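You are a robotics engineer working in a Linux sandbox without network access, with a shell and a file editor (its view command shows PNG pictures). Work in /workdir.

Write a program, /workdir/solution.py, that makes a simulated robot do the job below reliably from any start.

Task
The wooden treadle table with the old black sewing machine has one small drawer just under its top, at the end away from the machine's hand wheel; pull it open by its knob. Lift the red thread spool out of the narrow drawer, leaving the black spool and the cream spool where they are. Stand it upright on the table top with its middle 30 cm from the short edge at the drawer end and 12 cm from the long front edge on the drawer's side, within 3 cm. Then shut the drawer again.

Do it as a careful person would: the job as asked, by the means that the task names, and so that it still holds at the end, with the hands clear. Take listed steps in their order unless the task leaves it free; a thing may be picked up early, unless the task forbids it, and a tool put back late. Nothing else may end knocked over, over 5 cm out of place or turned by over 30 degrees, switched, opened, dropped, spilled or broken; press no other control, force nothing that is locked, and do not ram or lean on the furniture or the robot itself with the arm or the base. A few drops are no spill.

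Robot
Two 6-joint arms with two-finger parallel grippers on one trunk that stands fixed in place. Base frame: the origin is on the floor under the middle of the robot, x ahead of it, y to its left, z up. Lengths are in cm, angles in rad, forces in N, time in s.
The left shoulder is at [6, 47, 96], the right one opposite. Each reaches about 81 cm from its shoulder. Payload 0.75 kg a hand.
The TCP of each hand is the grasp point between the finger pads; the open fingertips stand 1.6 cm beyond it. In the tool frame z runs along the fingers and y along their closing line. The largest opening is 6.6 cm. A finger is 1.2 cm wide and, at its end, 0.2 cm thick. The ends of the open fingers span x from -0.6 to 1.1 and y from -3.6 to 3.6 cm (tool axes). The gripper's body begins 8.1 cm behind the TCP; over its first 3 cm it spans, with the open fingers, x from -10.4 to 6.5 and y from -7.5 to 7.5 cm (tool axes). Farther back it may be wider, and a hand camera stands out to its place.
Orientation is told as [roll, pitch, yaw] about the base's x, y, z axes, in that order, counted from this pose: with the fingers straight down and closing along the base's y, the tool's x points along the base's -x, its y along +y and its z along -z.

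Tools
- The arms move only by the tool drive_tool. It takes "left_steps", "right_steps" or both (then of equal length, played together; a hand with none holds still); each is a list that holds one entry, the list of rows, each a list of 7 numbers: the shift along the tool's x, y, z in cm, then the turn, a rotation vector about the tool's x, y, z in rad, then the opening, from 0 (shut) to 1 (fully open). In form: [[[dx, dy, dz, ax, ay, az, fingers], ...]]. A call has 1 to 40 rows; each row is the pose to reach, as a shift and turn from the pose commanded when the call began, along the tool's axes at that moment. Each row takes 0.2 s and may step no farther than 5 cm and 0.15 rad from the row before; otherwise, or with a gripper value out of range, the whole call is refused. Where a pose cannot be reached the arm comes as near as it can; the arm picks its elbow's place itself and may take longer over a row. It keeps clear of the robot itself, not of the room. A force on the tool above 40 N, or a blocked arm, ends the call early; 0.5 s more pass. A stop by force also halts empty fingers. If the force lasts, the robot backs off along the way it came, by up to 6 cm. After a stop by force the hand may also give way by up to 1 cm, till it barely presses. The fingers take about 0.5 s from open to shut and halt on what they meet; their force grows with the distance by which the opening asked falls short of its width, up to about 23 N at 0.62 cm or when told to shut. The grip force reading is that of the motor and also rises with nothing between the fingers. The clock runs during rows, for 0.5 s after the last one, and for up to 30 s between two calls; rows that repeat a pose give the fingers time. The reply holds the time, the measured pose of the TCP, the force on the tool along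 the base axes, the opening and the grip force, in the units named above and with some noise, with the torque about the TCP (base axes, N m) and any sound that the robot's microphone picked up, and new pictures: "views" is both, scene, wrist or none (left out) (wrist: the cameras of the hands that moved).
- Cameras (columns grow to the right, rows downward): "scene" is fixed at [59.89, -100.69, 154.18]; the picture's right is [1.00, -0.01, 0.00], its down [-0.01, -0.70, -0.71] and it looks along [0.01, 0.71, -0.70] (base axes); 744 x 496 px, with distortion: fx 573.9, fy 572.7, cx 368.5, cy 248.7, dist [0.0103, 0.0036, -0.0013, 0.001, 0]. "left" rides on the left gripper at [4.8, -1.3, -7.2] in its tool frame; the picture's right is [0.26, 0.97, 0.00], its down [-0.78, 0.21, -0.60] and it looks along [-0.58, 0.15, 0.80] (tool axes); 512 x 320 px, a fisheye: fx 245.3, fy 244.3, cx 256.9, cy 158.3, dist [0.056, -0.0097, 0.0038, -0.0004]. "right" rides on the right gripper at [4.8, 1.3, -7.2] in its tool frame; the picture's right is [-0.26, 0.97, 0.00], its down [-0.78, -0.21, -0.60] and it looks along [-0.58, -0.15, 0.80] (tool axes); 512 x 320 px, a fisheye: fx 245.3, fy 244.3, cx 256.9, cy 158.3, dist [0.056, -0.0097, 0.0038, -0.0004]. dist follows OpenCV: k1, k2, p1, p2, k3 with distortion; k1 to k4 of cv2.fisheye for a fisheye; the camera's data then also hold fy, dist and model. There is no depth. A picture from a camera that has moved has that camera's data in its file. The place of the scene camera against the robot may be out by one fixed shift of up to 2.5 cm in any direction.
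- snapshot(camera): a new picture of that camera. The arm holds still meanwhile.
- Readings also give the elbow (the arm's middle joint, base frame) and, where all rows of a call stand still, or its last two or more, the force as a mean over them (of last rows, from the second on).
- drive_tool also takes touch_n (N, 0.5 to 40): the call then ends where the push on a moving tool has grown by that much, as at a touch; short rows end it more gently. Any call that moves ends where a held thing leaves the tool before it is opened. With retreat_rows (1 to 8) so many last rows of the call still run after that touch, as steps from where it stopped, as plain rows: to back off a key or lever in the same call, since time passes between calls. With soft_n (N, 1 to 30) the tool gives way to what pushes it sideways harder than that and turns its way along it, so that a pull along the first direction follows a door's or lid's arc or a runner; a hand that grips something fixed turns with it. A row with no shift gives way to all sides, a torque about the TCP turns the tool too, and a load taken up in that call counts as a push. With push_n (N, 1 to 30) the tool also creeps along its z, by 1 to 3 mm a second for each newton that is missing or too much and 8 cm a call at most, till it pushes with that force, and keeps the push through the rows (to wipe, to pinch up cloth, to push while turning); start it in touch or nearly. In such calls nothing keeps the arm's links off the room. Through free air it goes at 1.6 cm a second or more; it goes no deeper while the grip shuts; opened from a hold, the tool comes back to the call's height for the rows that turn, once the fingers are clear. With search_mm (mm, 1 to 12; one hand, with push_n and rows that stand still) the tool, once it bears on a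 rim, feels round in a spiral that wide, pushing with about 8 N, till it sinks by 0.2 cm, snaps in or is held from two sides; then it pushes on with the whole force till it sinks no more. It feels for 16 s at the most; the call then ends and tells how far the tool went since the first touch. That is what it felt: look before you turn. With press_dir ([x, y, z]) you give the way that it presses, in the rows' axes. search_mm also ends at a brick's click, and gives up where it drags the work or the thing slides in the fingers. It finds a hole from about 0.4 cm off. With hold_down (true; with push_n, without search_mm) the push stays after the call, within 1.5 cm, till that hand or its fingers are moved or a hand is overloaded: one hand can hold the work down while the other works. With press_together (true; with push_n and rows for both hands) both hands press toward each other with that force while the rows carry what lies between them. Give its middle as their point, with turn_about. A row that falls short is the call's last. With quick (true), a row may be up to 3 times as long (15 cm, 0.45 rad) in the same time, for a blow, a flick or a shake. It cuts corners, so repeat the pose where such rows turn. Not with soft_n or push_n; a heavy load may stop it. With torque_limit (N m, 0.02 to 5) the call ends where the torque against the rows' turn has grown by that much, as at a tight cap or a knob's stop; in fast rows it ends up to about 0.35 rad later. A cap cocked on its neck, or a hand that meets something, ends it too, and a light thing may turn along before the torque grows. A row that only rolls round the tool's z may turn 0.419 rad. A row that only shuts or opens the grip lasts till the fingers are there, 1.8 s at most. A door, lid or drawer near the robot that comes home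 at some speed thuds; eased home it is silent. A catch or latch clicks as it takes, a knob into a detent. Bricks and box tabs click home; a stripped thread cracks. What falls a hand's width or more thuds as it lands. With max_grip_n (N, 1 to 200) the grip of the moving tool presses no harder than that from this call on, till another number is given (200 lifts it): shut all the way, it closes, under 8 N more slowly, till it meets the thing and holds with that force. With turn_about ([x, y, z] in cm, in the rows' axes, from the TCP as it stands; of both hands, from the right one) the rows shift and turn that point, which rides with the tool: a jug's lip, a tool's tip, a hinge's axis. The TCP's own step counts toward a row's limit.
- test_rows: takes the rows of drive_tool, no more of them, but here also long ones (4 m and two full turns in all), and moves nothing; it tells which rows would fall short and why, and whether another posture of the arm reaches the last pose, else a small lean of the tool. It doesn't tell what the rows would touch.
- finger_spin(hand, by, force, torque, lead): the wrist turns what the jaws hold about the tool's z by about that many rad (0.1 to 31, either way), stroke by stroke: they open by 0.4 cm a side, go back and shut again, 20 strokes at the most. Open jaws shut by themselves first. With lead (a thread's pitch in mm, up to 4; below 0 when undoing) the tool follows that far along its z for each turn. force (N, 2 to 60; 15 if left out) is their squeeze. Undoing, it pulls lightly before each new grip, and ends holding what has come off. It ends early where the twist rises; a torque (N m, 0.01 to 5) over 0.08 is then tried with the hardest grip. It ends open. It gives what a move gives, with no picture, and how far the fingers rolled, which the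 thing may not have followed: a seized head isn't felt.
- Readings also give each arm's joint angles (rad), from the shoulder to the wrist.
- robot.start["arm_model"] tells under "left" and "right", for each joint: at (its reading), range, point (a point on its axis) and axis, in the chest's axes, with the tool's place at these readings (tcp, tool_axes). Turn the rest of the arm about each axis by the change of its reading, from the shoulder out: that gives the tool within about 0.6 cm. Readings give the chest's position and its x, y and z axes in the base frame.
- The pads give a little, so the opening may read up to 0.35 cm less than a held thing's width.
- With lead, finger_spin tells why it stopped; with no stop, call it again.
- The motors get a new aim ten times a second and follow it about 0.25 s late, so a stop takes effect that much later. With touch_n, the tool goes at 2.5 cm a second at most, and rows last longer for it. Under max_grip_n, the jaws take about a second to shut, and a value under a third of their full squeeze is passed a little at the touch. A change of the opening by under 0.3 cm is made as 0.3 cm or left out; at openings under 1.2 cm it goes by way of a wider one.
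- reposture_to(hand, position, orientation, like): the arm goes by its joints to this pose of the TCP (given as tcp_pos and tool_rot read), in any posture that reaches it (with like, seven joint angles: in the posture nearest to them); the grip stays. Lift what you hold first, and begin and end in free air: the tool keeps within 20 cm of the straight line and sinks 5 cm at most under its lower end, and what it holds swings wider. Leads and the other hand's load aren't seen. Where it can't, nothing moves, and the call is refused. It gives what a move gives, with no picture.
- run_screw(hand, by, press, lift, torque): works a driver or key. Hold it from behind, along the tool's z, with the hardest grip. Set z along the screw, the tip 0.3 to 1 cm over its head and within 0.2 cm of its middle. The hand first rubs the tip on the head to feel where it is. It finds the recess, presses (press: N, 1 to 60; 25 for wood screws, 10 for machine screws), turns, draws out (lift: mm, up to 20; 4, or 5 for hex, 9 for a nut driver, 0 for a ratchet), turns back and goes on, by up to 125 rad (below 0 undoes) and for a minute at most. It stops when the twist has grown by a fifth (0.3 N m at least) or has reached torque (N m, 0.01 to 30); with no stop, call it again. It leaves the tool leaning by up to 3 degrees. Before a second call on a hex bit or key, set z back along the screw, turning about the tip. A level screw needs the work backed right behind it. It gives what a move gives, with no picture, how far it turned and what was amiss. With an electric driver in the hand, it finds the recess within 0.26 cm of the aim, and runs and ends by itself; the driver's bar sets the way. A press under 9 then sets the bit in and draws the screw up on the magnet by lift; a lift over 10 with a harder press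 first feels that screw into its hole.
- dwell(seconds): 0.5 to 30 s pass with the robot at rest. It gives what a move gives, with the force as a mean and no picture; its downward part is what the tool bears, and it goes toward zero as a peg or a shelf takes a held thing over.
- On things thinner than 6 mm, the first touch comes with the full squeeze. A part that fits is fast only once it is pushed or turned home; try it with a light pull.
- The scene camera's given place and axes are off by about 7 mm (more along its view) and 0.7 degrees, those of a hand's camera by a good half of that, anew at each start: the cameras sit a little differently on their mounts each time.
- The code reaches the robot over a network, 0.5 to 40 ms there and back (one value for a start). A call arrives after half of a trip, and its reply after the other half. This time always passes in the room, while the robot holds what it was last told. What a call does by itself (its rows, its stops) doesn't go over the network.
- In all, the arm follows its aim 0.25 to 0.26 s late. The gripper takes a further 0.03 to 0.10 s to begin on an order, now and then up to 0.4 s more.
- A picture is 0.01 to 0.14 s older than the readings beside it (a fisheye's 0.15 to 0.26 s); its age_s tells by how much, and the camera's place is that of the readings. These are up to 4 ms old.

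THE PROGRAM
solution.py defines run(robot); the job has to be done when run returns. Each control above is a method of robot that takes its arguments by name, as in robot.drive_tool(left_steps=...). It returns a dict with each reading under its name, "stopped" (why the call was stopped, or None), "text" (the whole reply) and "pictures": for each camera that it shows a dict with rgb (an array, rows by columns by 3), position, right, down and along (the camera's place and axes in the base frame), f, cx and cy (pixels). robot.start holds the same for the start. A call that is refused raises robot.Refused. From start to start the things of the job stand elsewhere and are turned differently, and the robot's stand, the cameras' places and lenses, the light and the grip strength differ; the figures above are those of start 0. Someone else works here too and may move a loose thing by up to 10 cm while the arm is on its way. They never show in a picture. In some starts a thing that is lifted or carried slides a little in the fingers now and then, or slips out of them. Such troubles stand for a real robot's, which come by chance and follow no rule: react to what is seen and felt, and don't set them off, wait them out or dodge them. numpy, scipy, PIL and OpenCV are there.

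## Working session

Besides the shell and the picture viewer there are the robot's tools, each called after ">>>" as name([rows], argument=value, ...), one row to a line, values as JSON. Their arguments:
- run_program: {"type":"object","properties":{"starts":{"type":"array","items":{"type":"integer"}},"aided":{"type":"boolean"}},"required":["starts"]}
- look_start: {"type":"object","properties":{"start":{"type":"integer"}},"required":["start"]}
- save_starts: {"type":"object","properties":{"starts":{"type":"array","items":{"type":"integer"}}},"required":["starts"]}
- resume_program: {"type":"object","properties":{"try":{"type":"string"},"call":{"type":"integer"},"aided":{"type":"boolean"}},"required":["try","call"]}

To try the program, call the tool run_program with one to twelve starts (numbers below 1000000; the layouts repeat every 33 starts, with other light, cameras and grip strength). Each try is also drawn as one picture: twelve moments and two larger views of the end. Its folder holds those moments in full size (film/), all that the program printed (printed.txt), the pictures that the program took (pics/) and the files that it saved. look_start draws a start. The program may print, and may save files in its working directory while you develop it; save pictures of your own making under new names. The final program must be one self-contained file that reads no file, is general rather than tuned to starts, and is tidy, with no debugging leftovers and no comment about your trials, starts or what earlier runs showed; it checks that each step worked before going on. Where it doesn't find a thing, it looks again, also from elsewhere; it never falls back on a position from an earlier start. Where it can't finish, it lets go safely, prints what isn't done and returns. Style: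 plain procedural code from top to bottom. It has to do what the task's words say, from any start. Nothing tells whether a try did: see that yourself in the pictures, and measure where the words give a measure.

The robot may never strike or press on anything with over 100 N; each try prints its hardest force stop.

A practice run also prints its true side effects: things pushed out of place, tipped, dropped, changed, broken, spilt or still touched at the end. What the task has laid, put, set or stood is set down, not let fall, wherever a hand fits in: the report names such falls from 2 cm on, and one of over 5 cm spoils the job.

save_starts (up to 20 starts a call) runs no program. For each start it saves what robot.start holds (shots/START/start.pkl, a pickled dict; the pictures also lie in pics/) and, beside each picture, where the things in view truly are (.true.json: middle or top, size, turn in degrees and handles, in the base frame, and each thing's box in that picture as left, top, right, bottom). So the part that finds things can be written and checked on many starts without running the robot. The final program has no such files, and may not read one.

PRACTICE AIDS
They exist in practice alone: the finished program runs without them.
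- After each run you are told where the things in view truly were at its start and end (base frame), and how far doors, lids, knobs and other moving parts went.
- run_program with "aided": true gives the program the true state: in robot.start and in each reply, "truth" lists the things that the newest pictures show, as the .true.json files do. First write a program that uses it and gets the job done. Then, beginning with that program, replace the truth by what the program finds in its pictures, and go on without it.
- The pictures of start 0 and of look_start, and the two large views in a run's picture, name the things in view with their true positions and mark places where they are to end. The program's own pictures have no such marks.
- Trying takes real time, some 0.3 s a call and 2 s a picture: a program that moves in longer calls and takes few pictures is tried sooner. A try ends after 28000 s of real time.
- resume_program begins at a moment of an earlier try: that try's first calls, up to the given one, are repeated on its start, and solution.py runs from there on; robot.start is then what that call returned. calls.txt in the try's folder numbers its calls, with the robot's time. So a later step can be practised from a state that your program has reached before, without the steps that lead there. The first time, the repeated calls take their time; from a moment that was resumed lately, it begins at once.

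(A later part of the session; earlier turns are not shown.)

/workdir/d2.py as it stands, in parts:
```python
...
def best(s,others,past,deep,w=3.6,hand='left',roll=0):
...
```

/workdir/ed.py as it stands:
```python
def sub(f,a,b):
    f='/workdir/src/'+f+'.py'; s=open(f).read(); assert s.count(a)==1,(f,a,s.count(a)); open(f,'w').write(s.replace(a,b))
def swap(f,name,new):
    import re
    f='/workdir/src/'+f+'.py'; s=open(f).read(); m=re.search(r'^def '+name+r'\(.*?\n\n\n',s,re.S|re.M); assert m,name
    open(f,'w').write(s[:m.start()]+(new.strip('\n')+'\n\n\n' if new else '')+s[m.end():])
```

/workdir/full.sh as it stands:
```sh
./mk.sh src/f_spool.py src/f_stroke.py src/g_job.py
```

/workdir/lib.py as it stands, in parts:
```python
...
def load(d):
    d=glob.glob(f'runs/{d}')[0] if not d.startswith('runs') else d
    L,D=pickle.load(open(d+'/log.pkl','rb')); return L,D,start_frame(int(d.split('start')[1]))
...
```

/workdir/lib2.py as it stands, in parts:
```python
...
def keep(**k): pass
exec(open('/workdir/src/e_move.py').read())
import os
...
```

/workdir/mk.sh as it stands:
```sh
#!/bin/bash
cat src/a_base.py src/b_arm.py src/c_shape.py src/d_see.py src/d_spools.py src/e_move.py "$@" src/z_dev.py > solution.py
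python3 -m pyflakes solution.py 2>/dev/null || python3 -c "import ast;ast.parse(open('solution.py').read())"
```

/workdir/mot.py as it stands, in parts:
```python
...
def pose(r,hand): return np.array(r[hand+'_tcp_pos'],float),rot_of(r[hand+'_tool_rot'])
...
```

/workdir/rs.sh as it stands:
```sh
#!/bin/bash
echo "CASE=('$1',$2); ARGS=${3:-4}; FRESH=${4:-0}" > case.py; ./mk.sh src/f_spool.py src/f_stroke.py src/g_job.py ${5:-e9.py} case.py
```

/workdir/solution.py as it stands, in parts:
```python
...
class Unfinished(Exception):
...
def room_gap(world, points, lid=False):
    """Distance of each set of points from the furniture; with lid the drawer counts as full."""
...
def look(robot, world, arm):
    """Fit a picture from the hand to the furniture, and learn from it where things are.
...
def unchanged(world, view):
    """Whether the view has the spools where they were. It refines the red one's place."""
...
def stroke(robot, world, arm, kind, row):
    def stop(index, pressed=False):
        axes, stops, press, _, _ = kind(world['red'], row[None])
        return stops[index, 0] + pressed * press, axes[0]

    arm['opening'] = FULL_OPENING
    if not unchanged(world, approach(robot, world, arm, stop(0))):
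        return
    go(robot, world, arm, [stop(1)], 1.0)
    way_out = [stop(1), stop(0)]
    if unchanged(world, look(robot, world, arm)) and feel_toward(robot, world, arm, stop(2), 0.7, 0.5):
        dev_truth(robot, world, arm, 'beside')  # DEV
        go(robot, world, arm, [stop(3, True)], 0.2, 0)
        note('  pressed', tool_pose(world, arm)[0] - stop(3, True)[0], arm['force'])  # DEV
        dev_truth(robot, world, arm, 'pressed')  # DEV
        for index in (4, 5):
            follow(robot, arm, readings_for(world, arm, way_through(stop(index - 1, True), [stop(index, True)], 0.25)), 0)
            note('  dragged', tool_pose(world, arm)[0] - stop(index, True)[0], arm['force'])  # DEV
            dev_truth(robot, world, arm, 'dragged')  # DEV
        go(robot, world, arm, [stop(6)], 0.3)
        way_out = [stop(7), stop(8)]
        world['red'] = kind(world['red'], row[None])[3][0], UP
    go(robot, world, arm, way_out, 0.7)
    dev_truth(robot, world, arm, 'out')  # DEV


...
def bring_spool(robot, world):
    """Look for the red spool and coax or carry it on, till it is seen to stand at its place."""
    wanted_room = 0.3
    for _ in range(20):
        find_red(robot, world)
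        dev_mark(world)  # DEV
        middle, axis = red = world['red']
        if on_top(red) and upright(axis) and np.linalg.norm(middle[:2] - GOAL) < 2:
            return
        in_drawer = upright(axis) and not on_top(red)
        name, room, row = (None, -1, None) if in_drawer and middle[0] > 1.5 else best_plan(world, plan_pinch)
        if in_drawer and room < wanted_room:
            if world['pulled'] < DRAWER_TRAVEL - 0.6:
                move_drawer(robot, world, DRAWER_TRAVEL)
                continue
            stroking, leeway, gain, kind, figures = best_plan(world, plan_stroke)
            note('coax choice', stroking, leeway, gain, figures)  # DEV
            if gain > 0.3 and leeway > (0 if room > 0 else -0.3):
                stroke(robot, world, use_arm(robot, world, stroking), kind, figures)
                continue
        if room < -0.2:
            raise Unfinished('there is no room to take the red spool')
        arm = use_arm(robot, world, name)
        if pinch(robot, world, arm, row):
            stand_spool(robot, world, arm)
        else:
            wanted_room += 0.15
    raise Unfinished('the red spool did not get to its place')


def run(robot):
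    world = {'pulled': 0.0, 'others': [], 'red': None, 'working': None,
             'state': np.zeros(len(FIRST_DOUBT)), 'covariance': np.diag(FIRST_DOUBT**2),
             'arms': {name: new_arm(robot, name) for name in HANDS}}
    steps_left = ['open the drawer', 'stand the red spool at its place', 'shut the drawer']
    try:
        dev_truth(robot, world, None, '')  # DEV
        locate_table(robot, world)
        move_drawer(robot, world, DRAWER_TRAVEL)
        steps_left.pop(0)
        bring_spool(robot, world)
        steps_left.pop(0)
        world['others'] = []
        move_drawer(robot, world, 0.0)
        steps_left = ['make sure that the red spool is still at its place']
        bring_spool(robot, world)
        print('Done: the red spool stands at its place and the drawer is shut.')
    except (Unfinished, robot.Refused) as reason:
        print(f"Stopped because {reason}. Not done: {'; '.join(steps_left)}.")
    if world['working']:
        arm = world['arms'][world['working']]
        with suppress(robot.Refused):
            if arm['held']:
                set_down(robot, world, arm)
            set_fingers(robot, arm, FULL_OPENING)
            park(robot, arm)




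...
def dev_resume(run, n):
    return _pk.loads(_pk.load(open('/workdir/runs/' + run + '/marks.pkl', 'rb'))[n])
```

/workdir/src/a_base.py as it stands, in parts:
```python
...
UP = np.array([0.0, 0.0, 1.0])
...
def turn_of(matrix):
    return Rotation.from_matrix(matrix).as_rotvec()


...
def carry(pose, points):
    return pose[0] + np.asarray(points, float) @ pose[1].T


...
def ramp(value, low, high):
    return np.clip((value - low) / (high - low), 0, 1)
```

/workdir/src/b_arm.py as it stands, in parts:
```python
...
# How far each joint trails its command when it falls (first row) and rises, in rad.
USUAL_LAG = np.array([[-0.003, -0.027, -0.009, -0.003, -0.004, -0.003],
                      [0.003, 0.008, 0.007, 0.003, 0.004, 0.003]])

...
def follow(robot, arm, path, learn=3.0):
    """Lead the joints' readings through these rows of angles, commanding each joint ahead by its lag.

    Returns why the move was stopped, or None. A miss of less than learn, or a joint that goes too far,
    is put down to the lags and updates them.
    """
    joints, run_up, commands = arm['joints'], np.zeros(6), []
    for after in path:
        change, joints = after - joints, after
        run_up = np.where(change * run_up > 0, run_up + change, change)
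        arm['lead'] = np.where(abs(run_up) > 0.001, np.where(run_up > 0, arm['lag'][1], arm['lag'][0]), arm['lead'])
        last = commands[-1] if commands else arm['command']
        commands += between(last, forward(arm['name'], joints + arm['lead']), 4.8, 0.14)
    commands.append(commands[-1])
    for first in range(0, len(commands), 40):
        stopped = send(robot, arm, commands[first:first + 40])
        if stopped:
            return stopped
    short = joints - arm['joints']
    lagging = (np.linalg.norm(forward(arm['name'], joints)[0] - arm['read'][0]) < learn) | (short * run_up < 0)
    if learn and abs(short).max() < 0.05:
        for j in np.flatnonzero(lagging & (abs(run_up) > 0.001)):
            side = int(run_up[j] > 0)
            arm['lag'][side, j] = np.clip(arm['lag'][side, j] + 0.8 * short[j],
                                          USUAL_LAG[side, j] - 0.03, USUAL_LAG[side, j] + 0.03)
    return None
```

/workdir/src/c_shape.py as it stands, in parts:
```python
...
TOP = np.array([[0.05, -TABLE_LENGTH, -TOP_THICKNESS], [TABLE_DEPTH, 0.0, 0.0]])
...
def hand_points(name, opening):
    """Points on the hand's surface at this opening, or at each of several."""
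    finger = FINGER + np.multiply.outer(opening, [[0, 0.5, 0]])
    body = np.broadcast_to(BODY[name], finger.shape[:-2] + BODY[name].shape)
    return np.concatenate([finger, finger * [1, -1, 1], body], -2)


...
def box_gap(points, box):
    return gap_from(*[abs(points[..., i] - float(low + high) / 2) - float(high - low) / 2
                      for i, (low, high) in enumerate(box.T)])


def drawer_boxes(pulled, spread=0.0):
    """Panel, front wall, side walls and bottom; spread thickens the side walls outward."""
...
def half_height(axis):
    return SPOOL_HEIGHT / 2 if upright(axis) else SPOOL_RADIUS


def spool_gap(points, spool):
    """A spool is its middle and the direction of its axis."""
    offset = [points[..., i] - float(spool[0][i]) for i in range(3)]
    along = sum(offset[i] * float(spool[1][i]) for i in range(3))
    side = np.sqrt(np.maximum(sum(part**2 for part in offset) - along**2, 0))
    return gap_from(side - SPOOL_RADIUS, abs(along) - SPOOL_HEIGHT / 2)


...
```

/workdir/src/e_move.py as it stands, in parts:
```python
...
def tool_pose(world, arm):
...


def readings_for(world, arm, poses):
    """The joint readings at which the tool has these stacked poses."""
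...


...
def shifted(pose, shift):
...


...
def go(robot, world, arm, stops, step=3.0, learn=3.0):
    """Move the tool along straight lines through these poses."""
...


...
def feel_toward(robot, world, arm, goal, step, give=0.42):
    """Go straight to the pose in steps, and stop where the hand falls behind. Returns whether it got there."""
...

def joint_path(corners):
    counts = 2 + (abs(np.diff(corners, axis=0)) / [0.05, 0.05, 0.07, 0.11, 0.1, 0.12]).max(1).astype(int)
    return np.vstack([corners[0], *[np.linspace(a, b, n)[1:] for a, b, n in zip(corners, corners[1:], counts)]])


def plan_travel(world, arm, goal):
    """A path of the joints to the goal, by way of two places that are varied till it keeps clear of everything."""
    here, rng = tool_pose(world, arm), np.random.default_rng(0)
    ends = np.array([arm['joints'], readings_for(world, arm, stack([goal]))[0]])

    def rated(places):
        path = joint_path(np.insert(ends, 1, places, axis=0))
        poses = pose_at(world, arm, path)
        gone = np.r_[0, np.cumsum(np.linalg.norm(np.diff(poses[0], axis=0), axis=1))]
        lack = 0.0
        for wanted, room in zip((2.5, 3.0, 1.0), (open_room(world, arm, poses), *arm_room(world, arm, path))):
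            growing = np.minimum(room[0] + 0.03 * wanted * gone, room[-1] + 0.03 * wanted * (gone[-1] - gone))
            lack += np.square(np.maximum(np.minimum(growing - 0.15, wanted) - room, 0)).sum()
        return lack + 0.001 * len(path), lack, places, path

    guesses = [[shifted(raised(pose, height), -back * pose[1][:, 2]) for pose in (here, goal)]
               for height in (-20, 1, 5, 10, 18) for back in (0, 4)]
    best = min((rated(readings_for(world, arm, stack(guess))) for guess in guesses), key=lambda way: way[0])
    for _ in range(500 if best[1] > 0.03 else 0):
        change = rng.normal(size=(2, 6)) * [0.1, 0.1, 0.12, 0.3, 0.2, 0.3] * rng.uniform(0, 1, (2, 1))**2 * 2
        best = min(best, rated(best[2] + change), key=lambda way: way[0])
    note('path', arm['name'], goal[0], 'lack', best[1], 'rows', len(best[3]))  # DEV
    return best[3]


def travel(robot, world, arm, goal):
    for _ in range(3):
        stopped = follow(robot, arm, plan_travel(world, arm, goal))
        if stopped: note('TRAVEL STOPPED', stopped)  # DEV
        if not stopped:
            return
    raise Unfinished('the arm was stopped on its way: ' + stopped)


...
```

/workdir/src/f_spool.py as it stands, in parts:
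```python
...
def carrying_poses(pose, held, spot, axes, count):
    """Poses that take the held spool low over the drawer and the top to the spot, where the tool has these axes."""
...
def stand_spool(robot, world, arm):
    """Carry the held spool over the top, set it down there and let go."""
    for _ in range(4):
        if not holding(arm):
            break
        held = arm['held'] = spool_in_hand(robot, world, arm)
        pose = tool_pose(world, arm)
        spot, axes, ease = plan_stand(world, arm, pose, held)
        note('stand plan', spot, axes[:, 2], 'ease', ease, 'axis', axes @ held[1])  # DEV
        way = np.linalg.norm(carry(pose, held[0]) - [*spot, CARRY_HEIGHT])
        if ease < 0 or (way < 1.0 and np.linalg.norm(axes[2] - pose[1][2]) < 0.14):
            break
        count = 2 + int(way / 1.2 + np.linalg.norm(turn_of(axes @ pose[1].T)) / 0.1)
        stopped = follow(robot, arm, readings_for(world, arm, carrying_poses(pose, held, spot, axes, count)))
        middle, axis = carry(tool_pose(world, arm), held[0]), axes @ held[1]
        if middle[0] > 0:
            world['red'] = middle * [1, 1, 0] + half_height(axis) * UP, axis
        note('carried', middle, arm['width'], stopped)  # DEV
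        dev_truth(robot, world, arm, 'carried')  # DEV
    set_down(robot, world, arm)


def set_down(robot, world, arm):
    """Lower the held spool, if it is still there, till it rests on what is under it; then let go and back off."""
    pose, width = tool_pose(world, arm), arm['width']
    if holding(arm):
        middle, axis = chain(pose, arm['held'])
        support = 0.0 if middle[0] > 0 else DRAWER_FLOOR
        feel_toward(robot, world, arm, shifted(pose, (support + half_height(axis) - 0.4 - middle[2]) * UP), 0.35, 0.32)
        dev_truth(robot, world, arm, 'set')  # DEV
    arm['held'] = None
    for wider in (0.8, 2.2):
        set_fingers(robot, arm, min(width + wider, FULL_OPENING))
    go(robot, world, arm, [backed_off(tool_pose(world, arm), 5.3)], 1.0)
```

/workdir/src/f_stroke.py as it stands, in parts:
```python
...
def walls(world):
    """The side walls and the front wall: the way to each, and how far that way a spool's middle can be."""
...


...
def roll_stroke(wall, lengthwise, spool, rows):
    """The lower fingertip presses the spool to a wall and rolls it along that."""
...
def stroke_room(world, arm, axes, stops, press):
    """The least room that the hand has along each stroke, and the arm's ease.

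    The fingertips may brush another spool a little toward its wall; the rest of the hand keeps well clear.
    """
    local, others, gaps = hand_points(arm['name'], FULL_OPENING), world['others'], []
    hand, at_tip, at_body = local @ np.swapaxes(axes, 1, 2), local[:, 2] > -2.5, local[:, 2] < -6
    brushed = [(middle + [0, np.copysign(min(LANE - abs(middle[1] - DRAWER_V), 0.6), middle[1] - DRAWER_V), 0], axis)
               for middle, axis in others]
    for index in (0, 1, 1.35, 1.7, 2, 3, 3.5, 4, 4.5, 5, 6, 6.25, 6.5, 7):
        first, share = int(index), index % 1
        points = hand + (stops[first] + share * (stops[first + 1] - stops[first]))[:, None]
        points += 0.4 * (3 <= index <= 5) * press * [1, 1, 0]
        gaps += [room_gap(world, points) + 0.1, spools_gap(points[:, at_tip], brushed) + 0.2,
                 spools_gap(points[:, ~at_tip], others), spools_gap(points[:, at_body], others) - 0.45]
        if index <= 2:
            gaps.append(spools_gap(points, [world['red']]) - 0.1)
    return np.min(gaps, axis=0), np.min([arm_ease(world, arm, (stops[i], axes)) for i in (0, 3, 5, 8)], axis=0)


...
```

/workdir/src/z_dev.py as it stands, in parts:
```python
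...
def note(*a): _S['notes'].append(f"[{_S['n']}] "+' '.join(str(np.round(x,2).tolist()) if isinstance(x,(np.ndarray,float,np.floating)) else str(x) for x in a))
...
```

```bash
cd /workdir && rm -rf src_bak6 && cp -r src src_bak6 && cat > p1.py <<'E'
from ed import *
sub('src/b_arm.py','''USUAL_LAG = np.array([[-0.003, -0.027, -0.009, -0.003, -0.004, -0.003],
                      [0.003, 0.008, 0.007, 0.003, 0.004, 0.003]])''','''USUAL_LAG = np.array([[-0.003, -0.038, -0.009, -0.003, -0.004, -0.003],
                      [0.003, 0.004, 0.007, 0.003, 0.004, 0.003]])''')
sub('src/b_arm.py','''    is put down to the lags and updates them.
''','''    is put down to the lags and updates them; a large miss is mostly sag, which holds for both ways.
''')
sub('src/b_arm.py','''            side = int(run_up[j] > 0)
            arm['lag'][side, j] = np.clip(arm['lag'][side, j] + 0.8 * short[j],
                                          USUAL_LAG[side, j] - 0.03, USUAL_LAG[side, j] + 0.03)
''','''            shares = np.where([run_up[j] < 0, run_up[j] > 0], 0.8, 0.6 * ramp(abs(short[j]), 0.007, 0.012))
            arm['lag'][:, j] += shares * short[j]
        arm['lag'] = np.clip(arm['lag'], USUAL_LAG - 0.03, USUAL_LAG + 0.03)
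''')
sub('src/f_spool.py','''    """Carry the held spool over the top, set it down there and let go."""
    for _ in range(4):
''','''    """Carry the held spool over the top, more slowly once the arm was stopped, set it down there and let go."""
    pace = 1.0
    for _ in range(8):
''')
sub('src/f_spool.py','''        count = 2 + int(way / 1.2 + np.linalg.norm(turn_of(axes @ pose[1].T)) / 0.1)
        stopped = follow(robot, arm, readings_for(world, arm, carrying_poses(pose, held, spot, axes, count)))
''','''        count = 2 + int((way / 1.2 + np.linalg.norm(turn_of(axes @ pose[1].T)) / 0.1) / pace)
        if follow(robot, arm, readings_for(world, arm, carrying_poses(pose, held, spot, axes, count))):
            pace = 0.4
''')
sub('src/f_spool.py',"note('carried', middle, arm['width'], stopped)","note('carried', middle, arm['width'], pace)")
sub('src/f_spool.py','''        feel_toward(robot, world, arm, shifted(pose, (support + half_height(axis) - 0.4 - middle[2]) * UP), 0.35, 0.32)
''','''        resting = shifted(pose, (support + half_height(axis) - middle[2]) * UP)
        for _ in range(5):
            if tool_pose(world, arm)[0][2] > resting[0][2] + 0.6:
                go(robot, world, arm, [shifted(resting, 0.4 * UP)], 0.4)
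        feel_toward(robot, world, arm, shifted(resting, -0.45 * UP), 0.3, 0.42)
''')
sub('src/e_move.py','''def joint_path(corners):
    counts = 2 + (abs(np.diff(corners, axis=0)) / [0.05, 0.05, 0.07, 0.11, 0.1, 0.12]).max(1).astype(int)
''','''def joint_path(corners, pace=1.0):
    counts = 2 + (abs(np.diff(corners, axis=0)) / [0.05, 0.05, 0.07, 0.11, 0.1, 0.12] / pace).max(1).astype(int)
''')
sub('src/e_move.py','''    for _ in range(3):
        stopped = follow(robot, arm, plan_travel(world, arm, goal))
''','''    for pace in (1.0, 0.5, 0.3, 0.3, 0.3):
        stopped = follow(robot, arm, joint_path(plan_travel(world, arm, goal), pace))
''')
sub('src/e_move.py','''    """A path of the joints to the goal, by way of two places that are varied till it keeps clear of everything."""''','''    """The corners of the joints' path to the goal; two of them are varied till it keeps clear of everything."""''')
sub('src/e_move.py','''        return lack + 0.001 * len(path), lack, places, path
''','''        return lack + 0.001 * len(path), lack, places
''')
sub('src/e_move.py',''', 'rows', len(best[3]))  # DEV
    return best[3]
''',''')  # DEV
    return np.insert(ends, 1, best[2], axis=0)
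''')
E
PYTHONPATH=. python3 p1.py && ./full.sh; cat s9.py s7.py e9.py e10.py; grep -v "coax plan" runs/033_start16/notes.txt | sed -n 1,50p | cut -c1-200
```

```text
from lib2 import *
def show(run,n,name,row,kindidx=0):
    w=pickle.loads(pickle.load(open('runs/'+run+'/marks.pkl','rb'))[n]); row=np.array(row)
    wall=walls(w)[kindidx]
    axes,stops,press,end,worth=roll_stroke(wall,np.array([-1.,0,0]),w['red'],row[None])
    loc=hand_points(name,6.6); o=min(w['others'],key=lambda o:abs(o[0][0]+7)); print('other',o[0])
    for idx in (0,1,1.25,1.5,1.75,2,3,4,5,6,6.15,6.3,6.5,6.75,7):
        f,s=int(idx),idx%1; P=loc@axes[0].T+stops[f,0]+s*(stops[f+1,0]-stops[f,0]); g=spool_gap(P,o); j=g.argmin()
        print(idx,round(g[j],2),loc[j],P[j])
show('031_start4',47,'left',[5.99, 59.01, -88.9, 1.25, 0.75, 0.82, 0.6, 22.6, 5.96])
show('031_start12',231,'right',[10.26, 58.29, 92.12, 1.25, 1.09, 1.49, 0.78, 23.64, -2.17])
from lib2 import *
import lib2
def pr(*a):
    if a[0]=='coax plan' and a[3]<TH: return
    print(*[np.round(x,2).tolist() if isinstance(x,(np.ndarray,float)) else x for x in a][1:],flush=True)
TH=float(os.environ.get('TH',-1.5)); lib2.note=pr
for arg in sys.argv[1:]:
    run,n=arg.split('/'); w=pickle.loads(pickle.load(open('runs/'+run+'/marks.pkl','rb'))[int(n)])
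    print('==',arg,np.round(w['red'][0][:2]-[0,DRAWER_V],1),[np.round(o[0][:2]-[0,DRAWER_V],1) for o in w['others']])
    for a in w['arms'].values(): plan_stroke(w,a)
def run(robot):
    world = dev_resume(*CASE)
    if FRESH: find_red(robot, world)
    for _ in range(ARGS):
        name, leeway, gain, kind, row = best_plan(world, plan_stroke); note('coax choice', name, leeway, gain, row)
        stroke(robot, world, use_arm(robot, world, name), kind, row)
        find_red(robot, world); dev_mark(world)
        if world['red'][0][0] < 0 or not upright(world['red'][1]): break
def run(robot):
    world = dev_resume(*CASE)
    try: bring_spool(robot, world)
    except Unfinished as e: print(e)
[0] coax choice right 0.04 0.59 [14.01, 62.07, -108.71, 1.25, 0.91, 0.87, 0.62, 27.53, 9.79]
[0] path right [-1.86, -13.29, 4.02] lack 0.0 rows 24
[2] look right x [0.1, 0.06, 0.12, 0.12, -0.24, -0.07, -0.0] share 0.88 sd [0.1, 0.13, 0.12] pulled 22.61 chi 0.39
[4] look right x [0.11, -0.02, 0.0, 0.12, -0.05, -0.12, -0.0] share 0.89 sd [0.1, 0.11, 0.09] pulled 22.6 chi 0.27
[5]   feel [0.15, -12.6, 1.23] [-0.48, -0.24, 0.29] [-1.8, 0.2, 2.5] stopped in row 3 (right hand): the force
[7] TRUE out [-1.04, -8.49, -6.8, 0.0, -90.0] tip [-0.24, -13.18, 4.26] low [-1.45, -14.64, 1.23]
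[7] vantage [-9.0, -14.38, 13.0] seen 0.99 ease 3.82 swing 3.16 z [-0.06, 0.55, -0.84]
[7] path right [-7.66, -14.32, 4.06] lack 0.0 rows 34
[9] look right x [-0.03, 0.03, 0.01, -0.03, -0.19, -0.1, -0.03] share 0.85 sd [0.09, 0.09, 0.05] pulled 22.57 chi 0.36
[9] vantage [-18.0, -8.38, 12.0] seen 0.99 ease 3.44 swing 0.62 z [-0.17, 0.0, -0.98]
[9] path right [-14.36, -9.55, 3.81] lack 0.0 rows 10
[11] look right x [-0.05, -0.01, -0.08, -0.01, -0.06, -0.02, 0.01] share 0.89 sd [0.11, 0.09, 0.08] pulled 22.59 chi 0.2
[11] vantage [-14.0, -9.38, 3.5] seen 0.94 ease 1.21 swing 0.74 z [0.5, 0.0, -0.87]
[11] path right [-5.95, -10.54, -0.43] lack 0.0 rows 11
[13] look right x [-0.12, -0.01, -0.06, -0.03, -0.3, 0.04, 0.0] share 0.87 sd [0.16, 0.08, 0.06] pulled 22.59 chi 0.74
[13] vantage [-11.0, -13.88, 3.0] seen 0.76 ease 1.32 swing 2.56 z [0.32, 0.56, -0.77]
[13] path right [-5.68, -7.0, 0.53] lack 0.0 rows 26
[15] look right x [-0.05, 0.08, -0.08, 0.21, 0.17, 0.01, 0.0] share 0.6800000071525574 sd [0.19, 0.11, 0.11] pulled 22.59 chi 0.42
[15] standing [-1.14, -8.48, 77.05, -6.15] [-13.13, -8.48, 46.52, -0.75] [4.93, -8.83, 36.6, 28.28]
[15] red in drawer [4.93, -8.83, -6.8, 0.0, 0.0, 1.0, 36.6, 28.28] [5.39, -8.98, -6.8, 0.0, 0.0, 1.0, 24.91, 31.72]
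[15] mark
[15] coax choice right 0.0 0.72 [17.18, 61.09, -107.58, 1.37, 1.08, 0.99, 0.62, 16.04, -4.07]
[15] path right [-2.68, -12.36, 2.67] lack 0.0 rows 37
[17] look right x [0.13, -0.03, 0.08, -0.02, 0.08, -0.23, -0.0] share 0.85 sd [0.1, 0.11, 0.09] pulled 22.59 chi 0.57
[19] look right x [0.12, 0.0, 0.05, 0.08, -0.11, -0.09, -0.0] share 0.88 sd [0.1, 0.09, 0.07] pulled 22.58 chi 0.28
[20]   feel [-0.35, -11.98, 0.04] [0.06, 0.18, 0.13] [-10.6, -11.5, 8.6] 
[21]   feel [0.26, -11.81, -0.16] [0.05, 0.08, 0.02] [-9.6, -11.7, 8.5] 
[22]   feel [0.88, -11.64, -0.37] [-0.04, -0.04, -0.06] [-10.6, -13.2, 8.4] 
[23]   feel [1.49, -11.47, -0.57] [0.03, 0.12, 0.13] [-11.1, -12.7, 9.7] 
[24]   feel [2.11, -11.3, -0.77] [-0.02, 0.01, -0.03] [-9.8, -12.3, 8.2] 
[25]   feel [2.72, -11.13, -0.98] [-0.09, 0.05, -0.11] [-11.3, -12.9, 9.3] 
[26]   feel [3.34, -10.96, -1.18] [0.01, 0.01, 0.05] [-13.1, -13.6, 9.1] 
[27]   feel [3.95, -10.79, -1.38] [0.02, 0.09, 0.05] [-12.0, -13.9, 10.1] 
[28]   feel [4.57, -10.62, -1.58] [-0.01, 0.05, 0.22] [-17.3, -17.1, 15.0] 
[29]   feel [5.18, -10.44, -1.79] [-0.56, -0.09, 0.26] [0.3, 2.4, 5.7] stopped in row 3 (right hand): the force
[31] TRUE out [-1.04, -8.49, -6.8, 0.0, -90.0] tip [-1.02, -12.26, 2.36] low [-2.26, -13.79, -0.63]
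[31] vantage [-9.0, -14.38, 13.0] seen 0.99 ease 3.82 swing 3.21 z [-0.06, 0.55, -0.84]
[31] path right [-7.66, -14.32, 4.06] lack 0.0 rows 35
[33] look right x [-0.04, 0.01, 0.08, -0.09, -0.21, -0.08, -0.02] share 0.89 sd [0.09, 0.08, 0.04] pulled 22.57 chi 0.39
[33] vantage [-18.0, -8.38, 12.0] seen 0.99 ease 3.43 swing 0.6 z [-0.17, 0.0, -0.98]
[33] path right [-14.36, -9.54, 3.81] lack 0.0 rows 10
[35] look right x [-0.05, -0.05, -0.09, -0.05, -0.01, -0.03, 0.01] share 0.86 sd [0.1, 0.09, 0.08] pulled 22.58 chi 0.3
[35] vantage [-14.0, -9.38, 3.5] seen 0.94 ease 1.21 swing 0.74 z [0.5, 0.0, -0.87]
[35] path right [-5.95, -10.54, -0.43] lack 0.0 rows 11
[37] look right x [-0.17, -0.0, -0.07, -0.01, -0.2, 0.13, 0.0] share 0.83 sd [0.17, 0.07, 0.05] pulled 22.58 chi 0.77
[37] vantage [-11.0, -13.88, 3.0] seen 0.76 ease 1.32 swing 2.55 z [0.32, 0.56, -0.77]
[37] path right [-5.68, -7.0, 0.53] lack 0.0 rows 25
[39] look right x [-0.08, 0.11, -0.13, 0.16, 0.23, 0.06, 0.0] share 0.6899999976158142 sd [0.2, 0.1, 0.1] pulled 22.59 chi 0.66
[39] standing [-1.14, -8.48, 74.44, -6.15] [-13.13, -8.45, 45.03, -1.05] [5.03, -8.82, 36.75, 29.55]
[39] red in drawer [5.03, -8.82, -6.8, 0.0, 0.0, 1.0, 36.75, 29.55] [5.02, -8.81, -6.8, 0.0, 0.0, 1.0, 36.95, 29.51]Traceback (most recent call last):
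  File "/workdir/p1.py", line 2, in <module>
    sub('src/b_arm.py','''USUAL_LAG = np.array([[-0.003, -0.027, -0.009, -0.003, -0.004, -0.003],
    ~~~^^^^^^^^^^^^^^^^^^^^^^^^^^^^^^^^^^^^^^^^^^^^^^^^^^^^^^^^^^^^^^^^^^^^^^^^^^^^^^^^^^^^^^^^^^
                          [0.003, 0.008, 0.007, 0.003, 0.004, 0.003]])''','''USUAL_LAG = np.array([[-0.003, -0.038, -0.009, -0.003, -0.004, -0.003],
                          ^^^^^^^^^^^^^^^^^^^^^^^^^^^^^^^^^^^^^^^^^^^^^^^^^^^^^^^^^^^^^^^^^^^^^^^^^^^^^^^^^^^^^^^^^^^^^^^^^^^^^^^^^^^^^^^^^^^^^^^^^^
                          [0.003, 0.004, 0.007, 0.003, 0.004, 0.003]])''')
                          ^^^^^^^^^^^^^^^^^^^^^^^^^^^^^^^^^^^^^^^^^^^^^^^^
  File "/workdir/ed.py", line 2, in sub
    f='/workdir/src/'+f+'.py'; s=open(f).read(); assert s.count(a)==1,(f,a,s.count(a)); open(f,'w').write(s.replace(a,b))
                                 ~~~~^^^
FileNotFoundError: [Errno 2] No such file or directory: '/workdir/src/src/b_arm.py.py'
```

```bash
cd /workdir && sed -i -E "s#'src/([a-z_]+)\.py'#'\1'#" p1.py && PYTHONPATH=. python3 p1.py && ./full.sh; cat lib2.py | head -20; cat > s10.py <<'E'
from lib2 import *
marks=pickle.load(open('runs/033_start16/marks.pkl','rb')); print(list(marks))
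def near(w,name,pose):
    loc=hand_points(name,6.6); P=carry(pose,loc); out=[]
    boxes=drawer_boxes(w['pulled'],2.0)
    things={'top':lambda P:box_gap(P,TOP+[[0.5],[-0.5]])-0.5,'wall+':lambda P:box_gap(P,boxes[2]),'wall-':lambda P:box_gap(P,boxes[3]),'o0':lambda P:spool_gap(P,w['others'][0]),'red':lambda P:spool_gap(P,w['red'])}
    for k,f in things.items():
        g=f(P); j=g.argmin()
        if g[j]<0.9: out.append(f"{k} {g[j]:.2f} loc{np.round(loc[j],1).tolist()} at{np.round(P[j],1).tolist()}")
    return ' | '.join(out)
for n,row,tcps in [(15,[17.18, 61.09, -107.58, 1.37, 1.08, 0.99, 0.62, 16.04, -4.07],[(3.35,-10.95,-1.13),(3.97,-10.7,-1.33),(4.56,-10.57,-1.36),(5.18,-10.44,-1.79)])]:
    w=pickle.loads(marks[n]); row=np.array(row)
    axes,stops,press,end,worth=roll_stroke(walls(w)[0],np.array([-1.,0,0]),w['red'],row[None]); print(stops[:,0].round(2)); print(axes[0].round(2))
    for t in tcps: print(t,near(w,'right',(np.array(t),axes[0])))
    for i in (2,3,4,5,6): print(i,near(w,'right',(stops[i,0],axes[0])))
E
python3 s10.py; grep -E "coax choice|stopped" -B1 runs/033_start16/notes.txt | grep -E "choice|feel" | cut -c1-130; grep -E "coax choice|stopped" -B1 runs/031_start16/notes.txt | grep -E "choice|feel" | cut -c1-130
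```

```text
from lib import *
def note(*a): pass
def keep(**k): pass
exec(open('/workdir/src/e_move.py').read())
import os
for _f in ('f_spool','f_stroke','g_job'):
    if os.path.exists(f'/workdir/src/{_f}.py'): exec(open(f'/workdir/src/{_f}.py').read())
def fake_world(i,pulled=0.0):
    T=start_frame(i); st=np.zeros(17); st[:3]=T[0]; st[3]=turn_of(T[1])[2]; st[4]=pulled
    arms={n:dict(name=n,rest=np.zeros(6),opening=6.6,lag=USUAL_LAG.copy(),mount=(np.array([4.8,1.3*(1 if n=='right' else -1),-7.2]),np.array([[.26*(-1 if n=='right' else 1),.97,0],[-.78,.21*(-1 if n=='right' else 1),-.6],[-.58,.15*(-1 if n=='right' else 1),.8]]).T)) for n in HANDS}
    return dict(pulled=pulled,others=[],red=None,working=None,state=st,covariance=np.diag(FIRST_DOUBT**2),arms=arms)
[15, 39, 63, 88, 112]
[[ -2.68 -12.36   2.67]
 [ -1.23 -11.91   0.09]
 [  5.8  -10.28  -1.99]
 [  5.8   -9.24  -1.99]
 [  4.81  -9.22  -1.99]
 [  3.82  -9.2   -1.99]
 [  3.82  -9.82  -1.49]
 [ -1.35 -11.02   0.04]
 [ -2.81 -11.47   2.62]]
[[ 0.42 -0.35  0.84]
 [-0.87 -0.42  0.26]
 [ 0.26 -0.83 -0.48]]
(3.35, -10.95, -1.13) top 0.33 loc[1.9, 3.7, -3.3] at[0.0, -15.0, -2.1] | wall- 0.15 loc[1.9, 5.8, -3.3] at[-0.7, -15.9, -3.9]
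(3.97, -10.7, -1.33) top 0.06 loc[2.4, 3.8, -4.2] at[0.1, -15.5, -1.8] | wall- 0.12 loc[2.1, 6.0, -3.8] at[-0.4, -16.0, -3.9]
(4.56, -10.57, -1.36) top -0.28 loc[2.6, 3.9, -4.7] at[0.4, -15.7, -1.6] | wall- 0.10 loc[2.1, 6.0, -3.8] at[0.2, -15.9, -3.9]
(5.18, -10.44, -1.79) top -0.13 loc[2.6, 3.9, -5.1] at[0.6, -15.7, -1.9] | wall- -0.11 loc[2.4, 6.0, -4.2] at[0.5, -16.2, -4.1] | red 0.81 loc[-0.4, 3.3, 1.2] at[4.8, -11.2, -5.2]
2 top -0.09 loc[2.6, 4.0, -5.6] at[0.8, -15.7, -1.9] | wall- -0.10 loc[2.4, 6.0, -4.2] at[1.1, -16.0, -4.3] | red 0.62 loc[-0.6, 3.4, 0.7] at[5.0, -11.0, -5.3]
3 top -0.09 loc[2.6, 4.0, -5.6] at[0.8, -14.6, -1.9] | wall- 0.27 loc[2.3, 7.6, -8.1] at[-2.7, -16.5, -3.8] | o0 0.52 loc[-2.5, 3.8, -4.2] at[-0.1, -9.8, -3.8] | red -0.42 loc[-0.6, 3.4, 0.7] at[5.0, -10.0, -5.3]
4 top -0.06 loc[-0.2, -3.3, 1.6] at[7.2, -7.2, -0.1] | wall- 0.27 loc[2.3, 7.6, -8.1] at[-3.6, -16.5, -3.8] | o0 0.25 loc[-2.1, 3.7, -3.3] at[-0.2, -9.8, -4.1] | red -0.40 loc[-0.2, 3.3, 1.6] at[4.9, -10.0, -5.6]
5 top -0.06 loc[-0.2, -3.3, 1.6] at[6.2, -7.2, -0.1] | wall- 0.27 loc[2.3, 7.6, -8.1] at[-4.6, -16.5, -3.8] | o0 0.01 loc[-1.8, 3.7, -2.4] at[-0.3, -9.8, -4.3] | red -0.05 loc[-0.2, 3.3, 1.6] at[3.9, -10.0, -5.6]
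6 top 0.27 loc[2.4, 3.8, -4.2] at[-0.1, -14.6, -2.0] | wall- 0.41 loc[2.4, 6.0, -4.2] at[-0.8, -15.6, -3.8] | o0 0.73 loc[-2.0, 3.7, -2.9] at[-0.7, -10.4, -3.7] | red 0.46 loc[-0.2, 3.3, 1.6] at[3.9, -10.6, -5.1]
[0] coax choice right 0.04 0.59 [14.01, 62.07, -108.71, 1.25, 0.91, 0.87, 0.62, 27.53, 9.79]
[5]   feel [0.15, -12.6, 1.23] [-0.48, -0.24, 0.29] [-1.8, 0.2, 2.5] stopped in row 3 (right hand): the force
[15] coax choice right 0.0 0.72 [17.18, 61.09, -107.58, 1.37, 1.08, 0.99, 0.62, 16.04, -4.07]
[28]   feel [4.57, -10.62, -1.58] [-0.01, 0.05, 0.22] [-17.3, -17.1, 15.0] 
[29]   feel [5.18, -10.44, -1.79] [-0.56, -0.09, 0.26] [0.3, 2.4, 5.7] stopped in row 3 (right hand): the force
[39] coax choice right 0.0 0.83 [17.69, 61.78, -107.16, 1.28, 1.16, 1.07, 0.61, 17.15, 10.97]
[52]   feel [4.19, -11.23, -1.25] [-0.15, 0.23, 0.06] [-13.7, -12.5, 10.6] 
[53]   feel [4.77, -10.91, -1.46] [-0.43, 0.11, 0.09] [-2.8, 0.3, 4.0] stopped in row 4 (right hand): the force
[63] coax choice right 0.04 0.49 [14.95, 61.28, -106.81, 1.28, 0.85, 0.81, 0.62, 7.98, -6.89]
[77]   feel [4.98, -10.53, -1.79] [-0.22, 0.28, 0.28] [-21.9, -20.4, 19.9] 
[78]   feel [5.62, -10.43, -1.88] [-0.76, 0.36, 0.25] [4.1, 6.0, 3.9] stopped in row 3 (right hand): the force
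[88] coax choice right 0.01 0.85 [16.74, 61.52, -108.72, 1.37, 1.19, 1.08, 0.65, 18.51, -15.55]
[101]   feel [4.67, -10.24, -1.57] [-0.27, 0.18, 0.15] [-24.0, -23.5, 18.7] 
[102]   feel [5.32, -10.23, -1.79] [-0.89, 0.06, 0.21] [-0.3, 2.4, 5.6] stopped in row 3 (right hand): the force
[50] coax choice right 0.15 0.58 [7.63, 61.62, 72.81, 1.31, 0.58, 0.87, 0.68, 14.04, -12.86]
```

```bash
cd /workdir && grep -c "ramp(abs(short" solution.py; cp src/f_stroke.py /tmp/f_stroke_keep.py; sed -i 's/room_gap(world, points) + 0.1,/room_gap(world, points) - 0.1,/; s/for index in (0, 1, 1.35, 1.7, 2,/for index in (0, 1, 1.2, 1.4, 1.6, 1.8, 2,/' src/f_stroke.py; time TH=-2.6 python3 s7.py 033_start16/39 031_start12/66 031_start4/47 031_start22/53 031_start23/50
```

```text
1
== 033_start16/39 [5.  2.6] [array([-1.1,  2.9]), array([-13.1,   2.9])]
left 9 -2.23 room -0.05 ease 0.4 worth -1.71 end [4.42, 2.97] [-8.43, 53.63, -94.29, 0.94, 0.05, 0.6, 0.76, 15.58, -13.49]
left 9 -1.41 room -0.11 ease 0.4 worth -0.67 end [4.42, 2.97] [-10.49, 53.49, 84.69, 1.04, 0.26, 0.6, 0.8, 13.12, 5.51]
right 9 -0.56 room -0.13 ease 0.77 worth 0.04 end [3.85, 2.97] [12.37, 62.4, -108.97, 1.35, 1.28, 1.18, 0.56, 12.6, -6.46]
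right 9 -0.37 room -0.05 ease 1.31 worth -0.02 end [4.34, 2.97] [10.57, 54.68, 96.95, 1.14, 0.53, 0.68, 0.62, 13.59, -9.65]
== 031_start12/66 [5.6 3. ] [array([-7. , -2.6]), array([ 5.4, -2.7])]
left 9 -1.08 room 0.14 ease 0.37 worth -1.08 end [4.97, 2.97] [-7.09, 60.85, -99.22, 1.1, 0.63, 0.6, 0.66, 17.78, -13.32]
left 9 -0.63 room -0.02 ease 0.21 worth -0.09 end [4.96, 2.97] [-5.97, 57.1, 83.62, 1.23, 0.43, 0.61, 0.64, 19.09, -18.76]
right 9 -0.38 room -0.1 ease 0.43 worth 0.1 end [4.65, 2.97] [8.89, 61.59, -105.9, 1.35, 1.1, 0.92, 0.61, 14.88, -4.59]
right 9 0.34 room 0.2 ease 0.82 worth 0.1 end [4.89, 2.97] [9.09, 59.34, 91.48, 1.28, 0.86, 0.68, 0.6, 14.64, -7.65]
== 031_start4/47 [5.7 2.9] [array([-7.6, -2.5]), array([ 4.7, -2.4])]
left 9 0.6 room 0.31 ease 1.47 worth 0.1 end [4.97, 2.97] [5.73, 60.24, -88.51, 1.25, 0.73, 0.76, 0.6, 24.03, -4.74]
left 9 0.43 room 0.19 ease 1.65 worth 0.1 end [4.9, 2.97] [1.28, 59.73, 88.43, 1.25, 0.73, 0.83, 0.6, 20.64, 0.81]
== 031_start22/53 [6.1 2.2] [array([-10.1,  -1.5]), array([ 1.9, -1.5])]
left 9 -2.36 room -0.31 ease 0.4 worth -0.66 end [5.54, 2.97] [-10.79, 56.51, 88.3, 1.08, 0.26, 0.61, 0.78, 23.06, 3.22]
right 9 -1.65 room -0.35 ease 0.44 worth 0.0 end [5.3, 2.97] [9.33, 56.05, -90.05, 1.16, 0.81, 0.85, 0.68, 14.14, 8.96]
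right 9 -1.63 room -0.35 ease 0.4 worth -0.01 end [5.19, 2.97] [7.63, 56.22, 90.1, 1.15, 0.83, 0.96, 0.6, 14.98, 17.31]
== 031_start23/50 [ 4.3 -2.1] [array([-1. ,  2.9]), array([-13.1,   2.8])]
left 8 -1.64 room -0.55 ease 1.6 worth -0.21 end [-3.65, -1.62] [0.05, 62.0, -90.0, 0.68, 0.05, 3.03, -3.56, 8.0]
left 8 -1.64 room -0.55 ease 1.5 worth -0.21 end [-3.63, -1.94] [-0.02, 62.0, 90.0, 0.68, 0.05, 16.35, -1.19, 7.96]
left 9 -0.28 room 0.0 ease 1.19 worth -0.13 end [3.37, -2.97] [2.68, 54.41, -84.92, 1.12, 0.79, 0.96, 0.75, 5.45, 8.91]
left 9 -0.45 room -0.04 ease 0.92 worth -0.06 end [3.41, -2.97] [-7.16, 53.56, 89.96, 1.17, 0.83, 0.92, 0.72, 25.79, 4.42]
real	1m44.505s
user	1m42.886s
sys	0m0.844s
```

```bash
cd /workdir && cat > p2.py <<'E'
from ed import *
sub('f_stroke','''        gaps += [room_gap(world, points) - 0.1, spools_gap''','''        margin = world['caution'] + (0.1 if 1.2 < index < 6.5 else 0.3)
        gaps += [room_gap(world, points) - margin, spools_gap''')
sub('f_stroke','''    if unchanged(world, look(robot, world, arm)) and feel_toward(robot, world, arm, stop(2), 0.7, 0.5):
''','''    undisturbed = unchanged(world, look(robot, world, arm))
    if undisturbed and feel_toward(robot, world, arm, stop(2), 0.6, 0.45):
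''')
sub('f_stroke','''        world['red'] = kind(world['red'], row[None])[3][0], UP
''','''        world['red'], world['caution'] = (kind(world['red'], row[None])[3][0], UP), world['caution'] / 2
    elif undisturbed:
        world['caution'] += 0.08
''')
sub('g_job',"'working': None,","'working': None, 'caution': 0.0,")
sub('g_job',"leeway > (0 if room > 0 else -0.3)","leeway > (-0.1 if room > 0 else -0.5)")
sub('z_dev',"    return _pk.loads(_pk.load(open('/workdir/runs/' + run + '/marks.pkl', 'rb'))[n])","    return {'caution': 0.0, **_pk.loads(_pk.load(open('/workdir/runs/' + run + '/marks.pkl', 'rb'))[n])}")
E
PYTHONPATH=. python3 p2.py; sed -i "s/w=pickle.loads(pickle.load(open('runs\/'+run+'\/marks.pkl','rb'))\[int(n)\])/w={'caution':0.0,**pickle.loads(pickle.load(open('runs\/'+run+'\/marks.pkl','rb'))[int(n)])}/" s7.py; ./rs.sh 031_start16 50 6 0; python3 -c "import ast;ast.parse(open('solution.py').read())"; grep -n caution solution.py | wc -l
```

```text
5
```

>>> resume_program(try="031_start16", call=50, aided=true)

```text
start 16: the program ran to its end; ended at 572 s after 200 calls; force stops 1, the hardest at 40 N; side effects: none; picture: runs/036_start16/film.png
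truly, at the start (base frame, cm): treadle table drawer middle [59.1, 5.8, 68.4], slid to 0.0 (shut 0.0, open 22.5); treadle table top top [75.5, -16.5, 76.0], turned -70.0 degrees
truly, at the end (base frame, cm): treadle table drawer middle [38.0, -1.8, 68.4], slid to 22.49 (shut 0.0, open 22.5); thread spool middle [48.9, 5.2, 69.2], turned -129.0 degrees; treadle table top top [75.5, -16.5, 76.0], turned -70.0 degrees; thread spool middle [43.4, 3.1, 69.2], turned -134.0 degrees; thread spool middle [32.7, -0.7, 69.2], turned -90.0 degrees
truly, parts that move: treadle table drawer slides from 0 (shut) to 225 (open) mm: 0 at the start, 0 to 225 on the way, 224.9 at the end
```

```bash
cd /workdir && grep -E "coax choice|stopped|TRUE|standing|pressed|dragged" runs/036_start16/notes.txt | cut -c1-175; grep -E "feel" runs/036_start16/notes.txt | awk -F'[][]' '{print $2, $4, $6, $8}' | sed -n 8,14p
```

```text
[0] coax choice right -0.0 0.32 [10.67, 54.62, 97.52, 1.11, 0.46, 0.61, 0.6, 25.02, 20.0]
[18] TRUE beside [-1.04, -8.49, -6.8, 0.0, -90.0] tip [7.47, -11.8, -2.47] low [5.37, -11.71, -5.36]
[19]   pressed [0.29, -0.79, 0.07] [-15.3, -22.9, 16.6]
[20] TRUE pressed [-1.04, -8.49, -6.8, 0.0, -90.0] tip [7.68, -10.56, -2.46] low [5.59, -10.52, -5.36]
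[21]   dragged [0.39, -0.78, 0.12] [14.6, 11.9, -11.3]
[22] TRUE dragged [-1.04, -8.49, -6.8, 0.0, -90.0] tip [7.17, -10.55, -2.41] low [5.07, -10.49, -5.31]
[23]   dragged [0.44, -0.85, 0.04] [14.6, 12.0, -10.7]
[24] TRUE dragged [-1.04, -8.49, -6.8, 0.0, -90.0] tip [6.61, -10.59, -2.47] low [4.52, -10.52, -5.38]
[27] TRUE out [-1.04, -8.49, -6.8, 0.0, -90.0] tip [0.36, -14.05, 2.68] low [-1.75, -13.99, -0.2]
[36] standing [-1.12, -8.42, 73.84, -5.85] [-13.17, -8.48, 46.56, -1.05] [4.87, -8.43, 29.3, 28.06]
[36] coax choice right -0.0 0.84 [13.53, 63.0, -108.57, 1.24, 0.87, 0.84, 0.62, 18.62, 10.37]
[54] TRUE beside [-1.04, -8.49, -6.8, 0.0, -90.0] tip [6.72, -9.57, -2.52] low [5.49, -11.05, -5.54]
[55]   pressed [0.45, -1.03, 0.0] [-9.6, -21.3, 15.8]
[56] TRUE pressed [-0.82, -8.46, -6.8, 1.0, -80.0] tip [7.37, -9.39, -2.51] low [6.14, -10.89, -5.52]
[57]   dragged [0.69, -1.11, 0.17] [17.5, 13.5, -12.7]
[58] TRUE dragged [-1.04, -8.49, -6.8, 2.0, -90.0] tip [6.78, -9.42, -2.32] low [5.58, -10.92, -5.35]
[59]   dragged [0.86, -1.25, 0.31] [13.3, 6.7, -10.3]
[60] TRUE dragged [-1.3, -8.61, -6.7, 5.0, -102.0] tip [6.11, -9.53, -2.19] low [4.89, -11.01, -5.21]
[63] TRUE out [-1.39, -8.57, -6.8, 0.0, -112.0] tip [-0.96, -12.31, 2.58] low [-2.19, -13.75, -0.45]
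[71] standing [-1.51, -8.55, 71.7, -5.55] [-13.13, -8.48, 45.82, -1.05] [4.54, -8.41, 40.72, 27.73]
[71] coax choice right -0.01 0.72 [14.53, 63.38, -109.76, 1.24, 0.8, 0.73, 0.59, 16.55, -3.61]
[88] TRUE beside [-1.39, -8.57, -6.8, 0.0, -112.0] tip [6.37, -9.36, -2.41] low [5.22, -10.91, -5.43]
[89]   pressed [0.52, -1.02, 0.04] [-10.1, -20.9, 14.7]
[90] TRUE pressed [-1.17, -8.55, -6.8, 2.0, -99.0] tip [7.03, -9.27, -2.48] low [5.88, -10.84, -5.48]
[91]   dragged [0.63, -1.03, 0.07] [15.3, 10.9, -12.5]
[92] TRUE dragged [-1.36, -8.48, -6.8, 1.0, -110.0] tip [6.42, -9.26, -2.44] low [5.27, -10.83, -5.44]
[93]   dragged [0.72, -1.16, 0.27] [15.6, 11.3, -11.9]
[94] TRUE dragged [-1.71, -8.56, -6.7, 3.0, -122.0] tip [5.78, -9.36, -2.24] low [4.63, -10.93, -5.25]
[97] TRUE out [-1.71, -8.56, -6.8, 0.0, -127.0] tip [-1.58, -10.88, 2.39] low [-2.7, -12.41, -0.64]
[105] standing [-1.74, -8.52, 74.54, -6.0] [-13.12, -8.48, 46.28, -1.05] [4.56, -8.36, 42.89, 29.41]
[105] coax choice right -0.0 0.91 [14.64, 63.27, -109.37, 1.24, 1.05, 0.88, 0.63, 19.39, 16.69]
[120]   feel [4.81, -10.08, -1.69] [-0.37, -0.04, 0.35] [1.9, 5.0, 4.5] stopped in row 3 (right hand): the force
[122] TRUE out [-1.71, -8.56, -6.8, 0.0, -127.0] tip [0.05, -13.25, 4.04] low [-1.05, -14.68, 0.95]
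[130] standing [-1.73, -8.52, 73.79, -5.4] [-13.13, -8.37, 45.14, -1.05] [4.58, -8.4, 41.51, 30.55]
[130] coax choice right 0.01 0.7 [9.58, 55.53, 98.77, 1.05, 0.53, 0.7, 0.72, 7.23, -14.54]
[147] TRUE beside [-1.71, -8.56, -6.8, 0.0, -127.0] tip [7.19, -11.37, -2.45] low [5.13, -11.13, -5.37]
[148]   pressed [0.48, -1.1, 0.06] [-11.4, -21.1, 14.7]
[149] TRUE pressed [-1.71, -8.56, -6.8, 0.0, -127.0] tip [7.67, -10.97, -2.38] low [5.6, -10.76, -5.3]
[150]   dragged [0.77, -1.06, 0.05] [16.5, 11.6, -13.6]
[151] TRUE dragged [-1.71, -8.56, -6.8, 0.0, -127.0] tip [7.27, -10.96, -2.38] low [5.22, -10.71, -5.31]
[152]   dragged [0.84, -1.1, 0.07] [15.6, 10.1, -12.1]
[153] TRUE dragged [-1.71, -8.56, -6.8, 0.0, -127.0] tip [6.64, -10.96, -2.36] low [4.59, -10.72, -5.29]
[156] TRUE out [-1.71, -8.56, -6.8, 0.0, -127.0] tip [-0.76, -11.12, 1.39] low [-2.85, -10.88, -1.51]
[165] standing [-1.71, -8.52, 73.37, -5.25] [-13.09, -8.45, 44.96, -0.75] [4.22, -8.46, 40.11, 25.33]
[165] coax choice right 0.0 0.62 [9.31, 64.03, 70.54, 1.24, 0.7, 0.65, 0.6, 27.77, -9.42]
[182] TRUE beside [4.18, -8.47, -6.8, 0.0, -129.0] tip [6.05, -9.52, -2.32] low [4.8, -10.93, -5.36]
[183]   pressed [0.73, -1.19, 0.16] [-9.3, -23.2, 13.8]
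[184] TRUE pressed [4.18, -8.47, -6.8, 0.0, -129.0] tip [6.89, -9.53, -2.35] low [5.62, -10.99, -5.36]
[185]   dragged [0.91, -1.19, 0.16] [17.5, 12.0, -14.0]
[186] TRUE dragged [4.18, -8.47, -6.8, 0.0, -129.0] tip [6.41, -9.53, -2.35] low [5.15, -11.01, -5.36]
[187]   dragged [0.79, -1.13, 0.08] [16.2, 11.0, -12.8]
[188] TRUE dragged [4.18, -8.47, -6.8, 0.0, -129.0] tip [5.63, -9.47, -2.44] low [4.37, -10.96, -5.44]
[191] TRUE out [-1.71, -8.56, -6.8, 0.0, -134.0] tip [-1.12, -10.06, 3.01] low [-2.39, -11.44, -0.04]
[200] standing [-1.78, -8.49, 76.75, -5.85] [-13.13, -8.45, 44.17, -1.05] [4.29, -8.42, 31.93, 28.61]
13 4.37, -13.2, -0.64 0.01, -0.0, -0.03 -10.4, -12.1, 9.8
14 4.81, -12.95, -0.89 -0.07, 0.1, -0.02 -10.3, -12.0, 9.8
15 5.26, -12.71, -1.13 -0.02, -0.03, -0.03 -11.3, -12.2, 9.8
16 5.7, -12.46, -1.38 0.1, -0.09, 0.17 -11.5, -11.8, 10.6
17 6.14, -12.21, -1.62 0.08, -0.13, 0.05 -11.1, -12.8, 11.5
41 -0.37, -12.45, 0.14 -0.03, -0.09, -0.17 -9.7, -11.4, 8.5
42 0.12, -12.24, -0.02 0.02, -0.01, -0.11 -9.1, -11.6, 8.7
```

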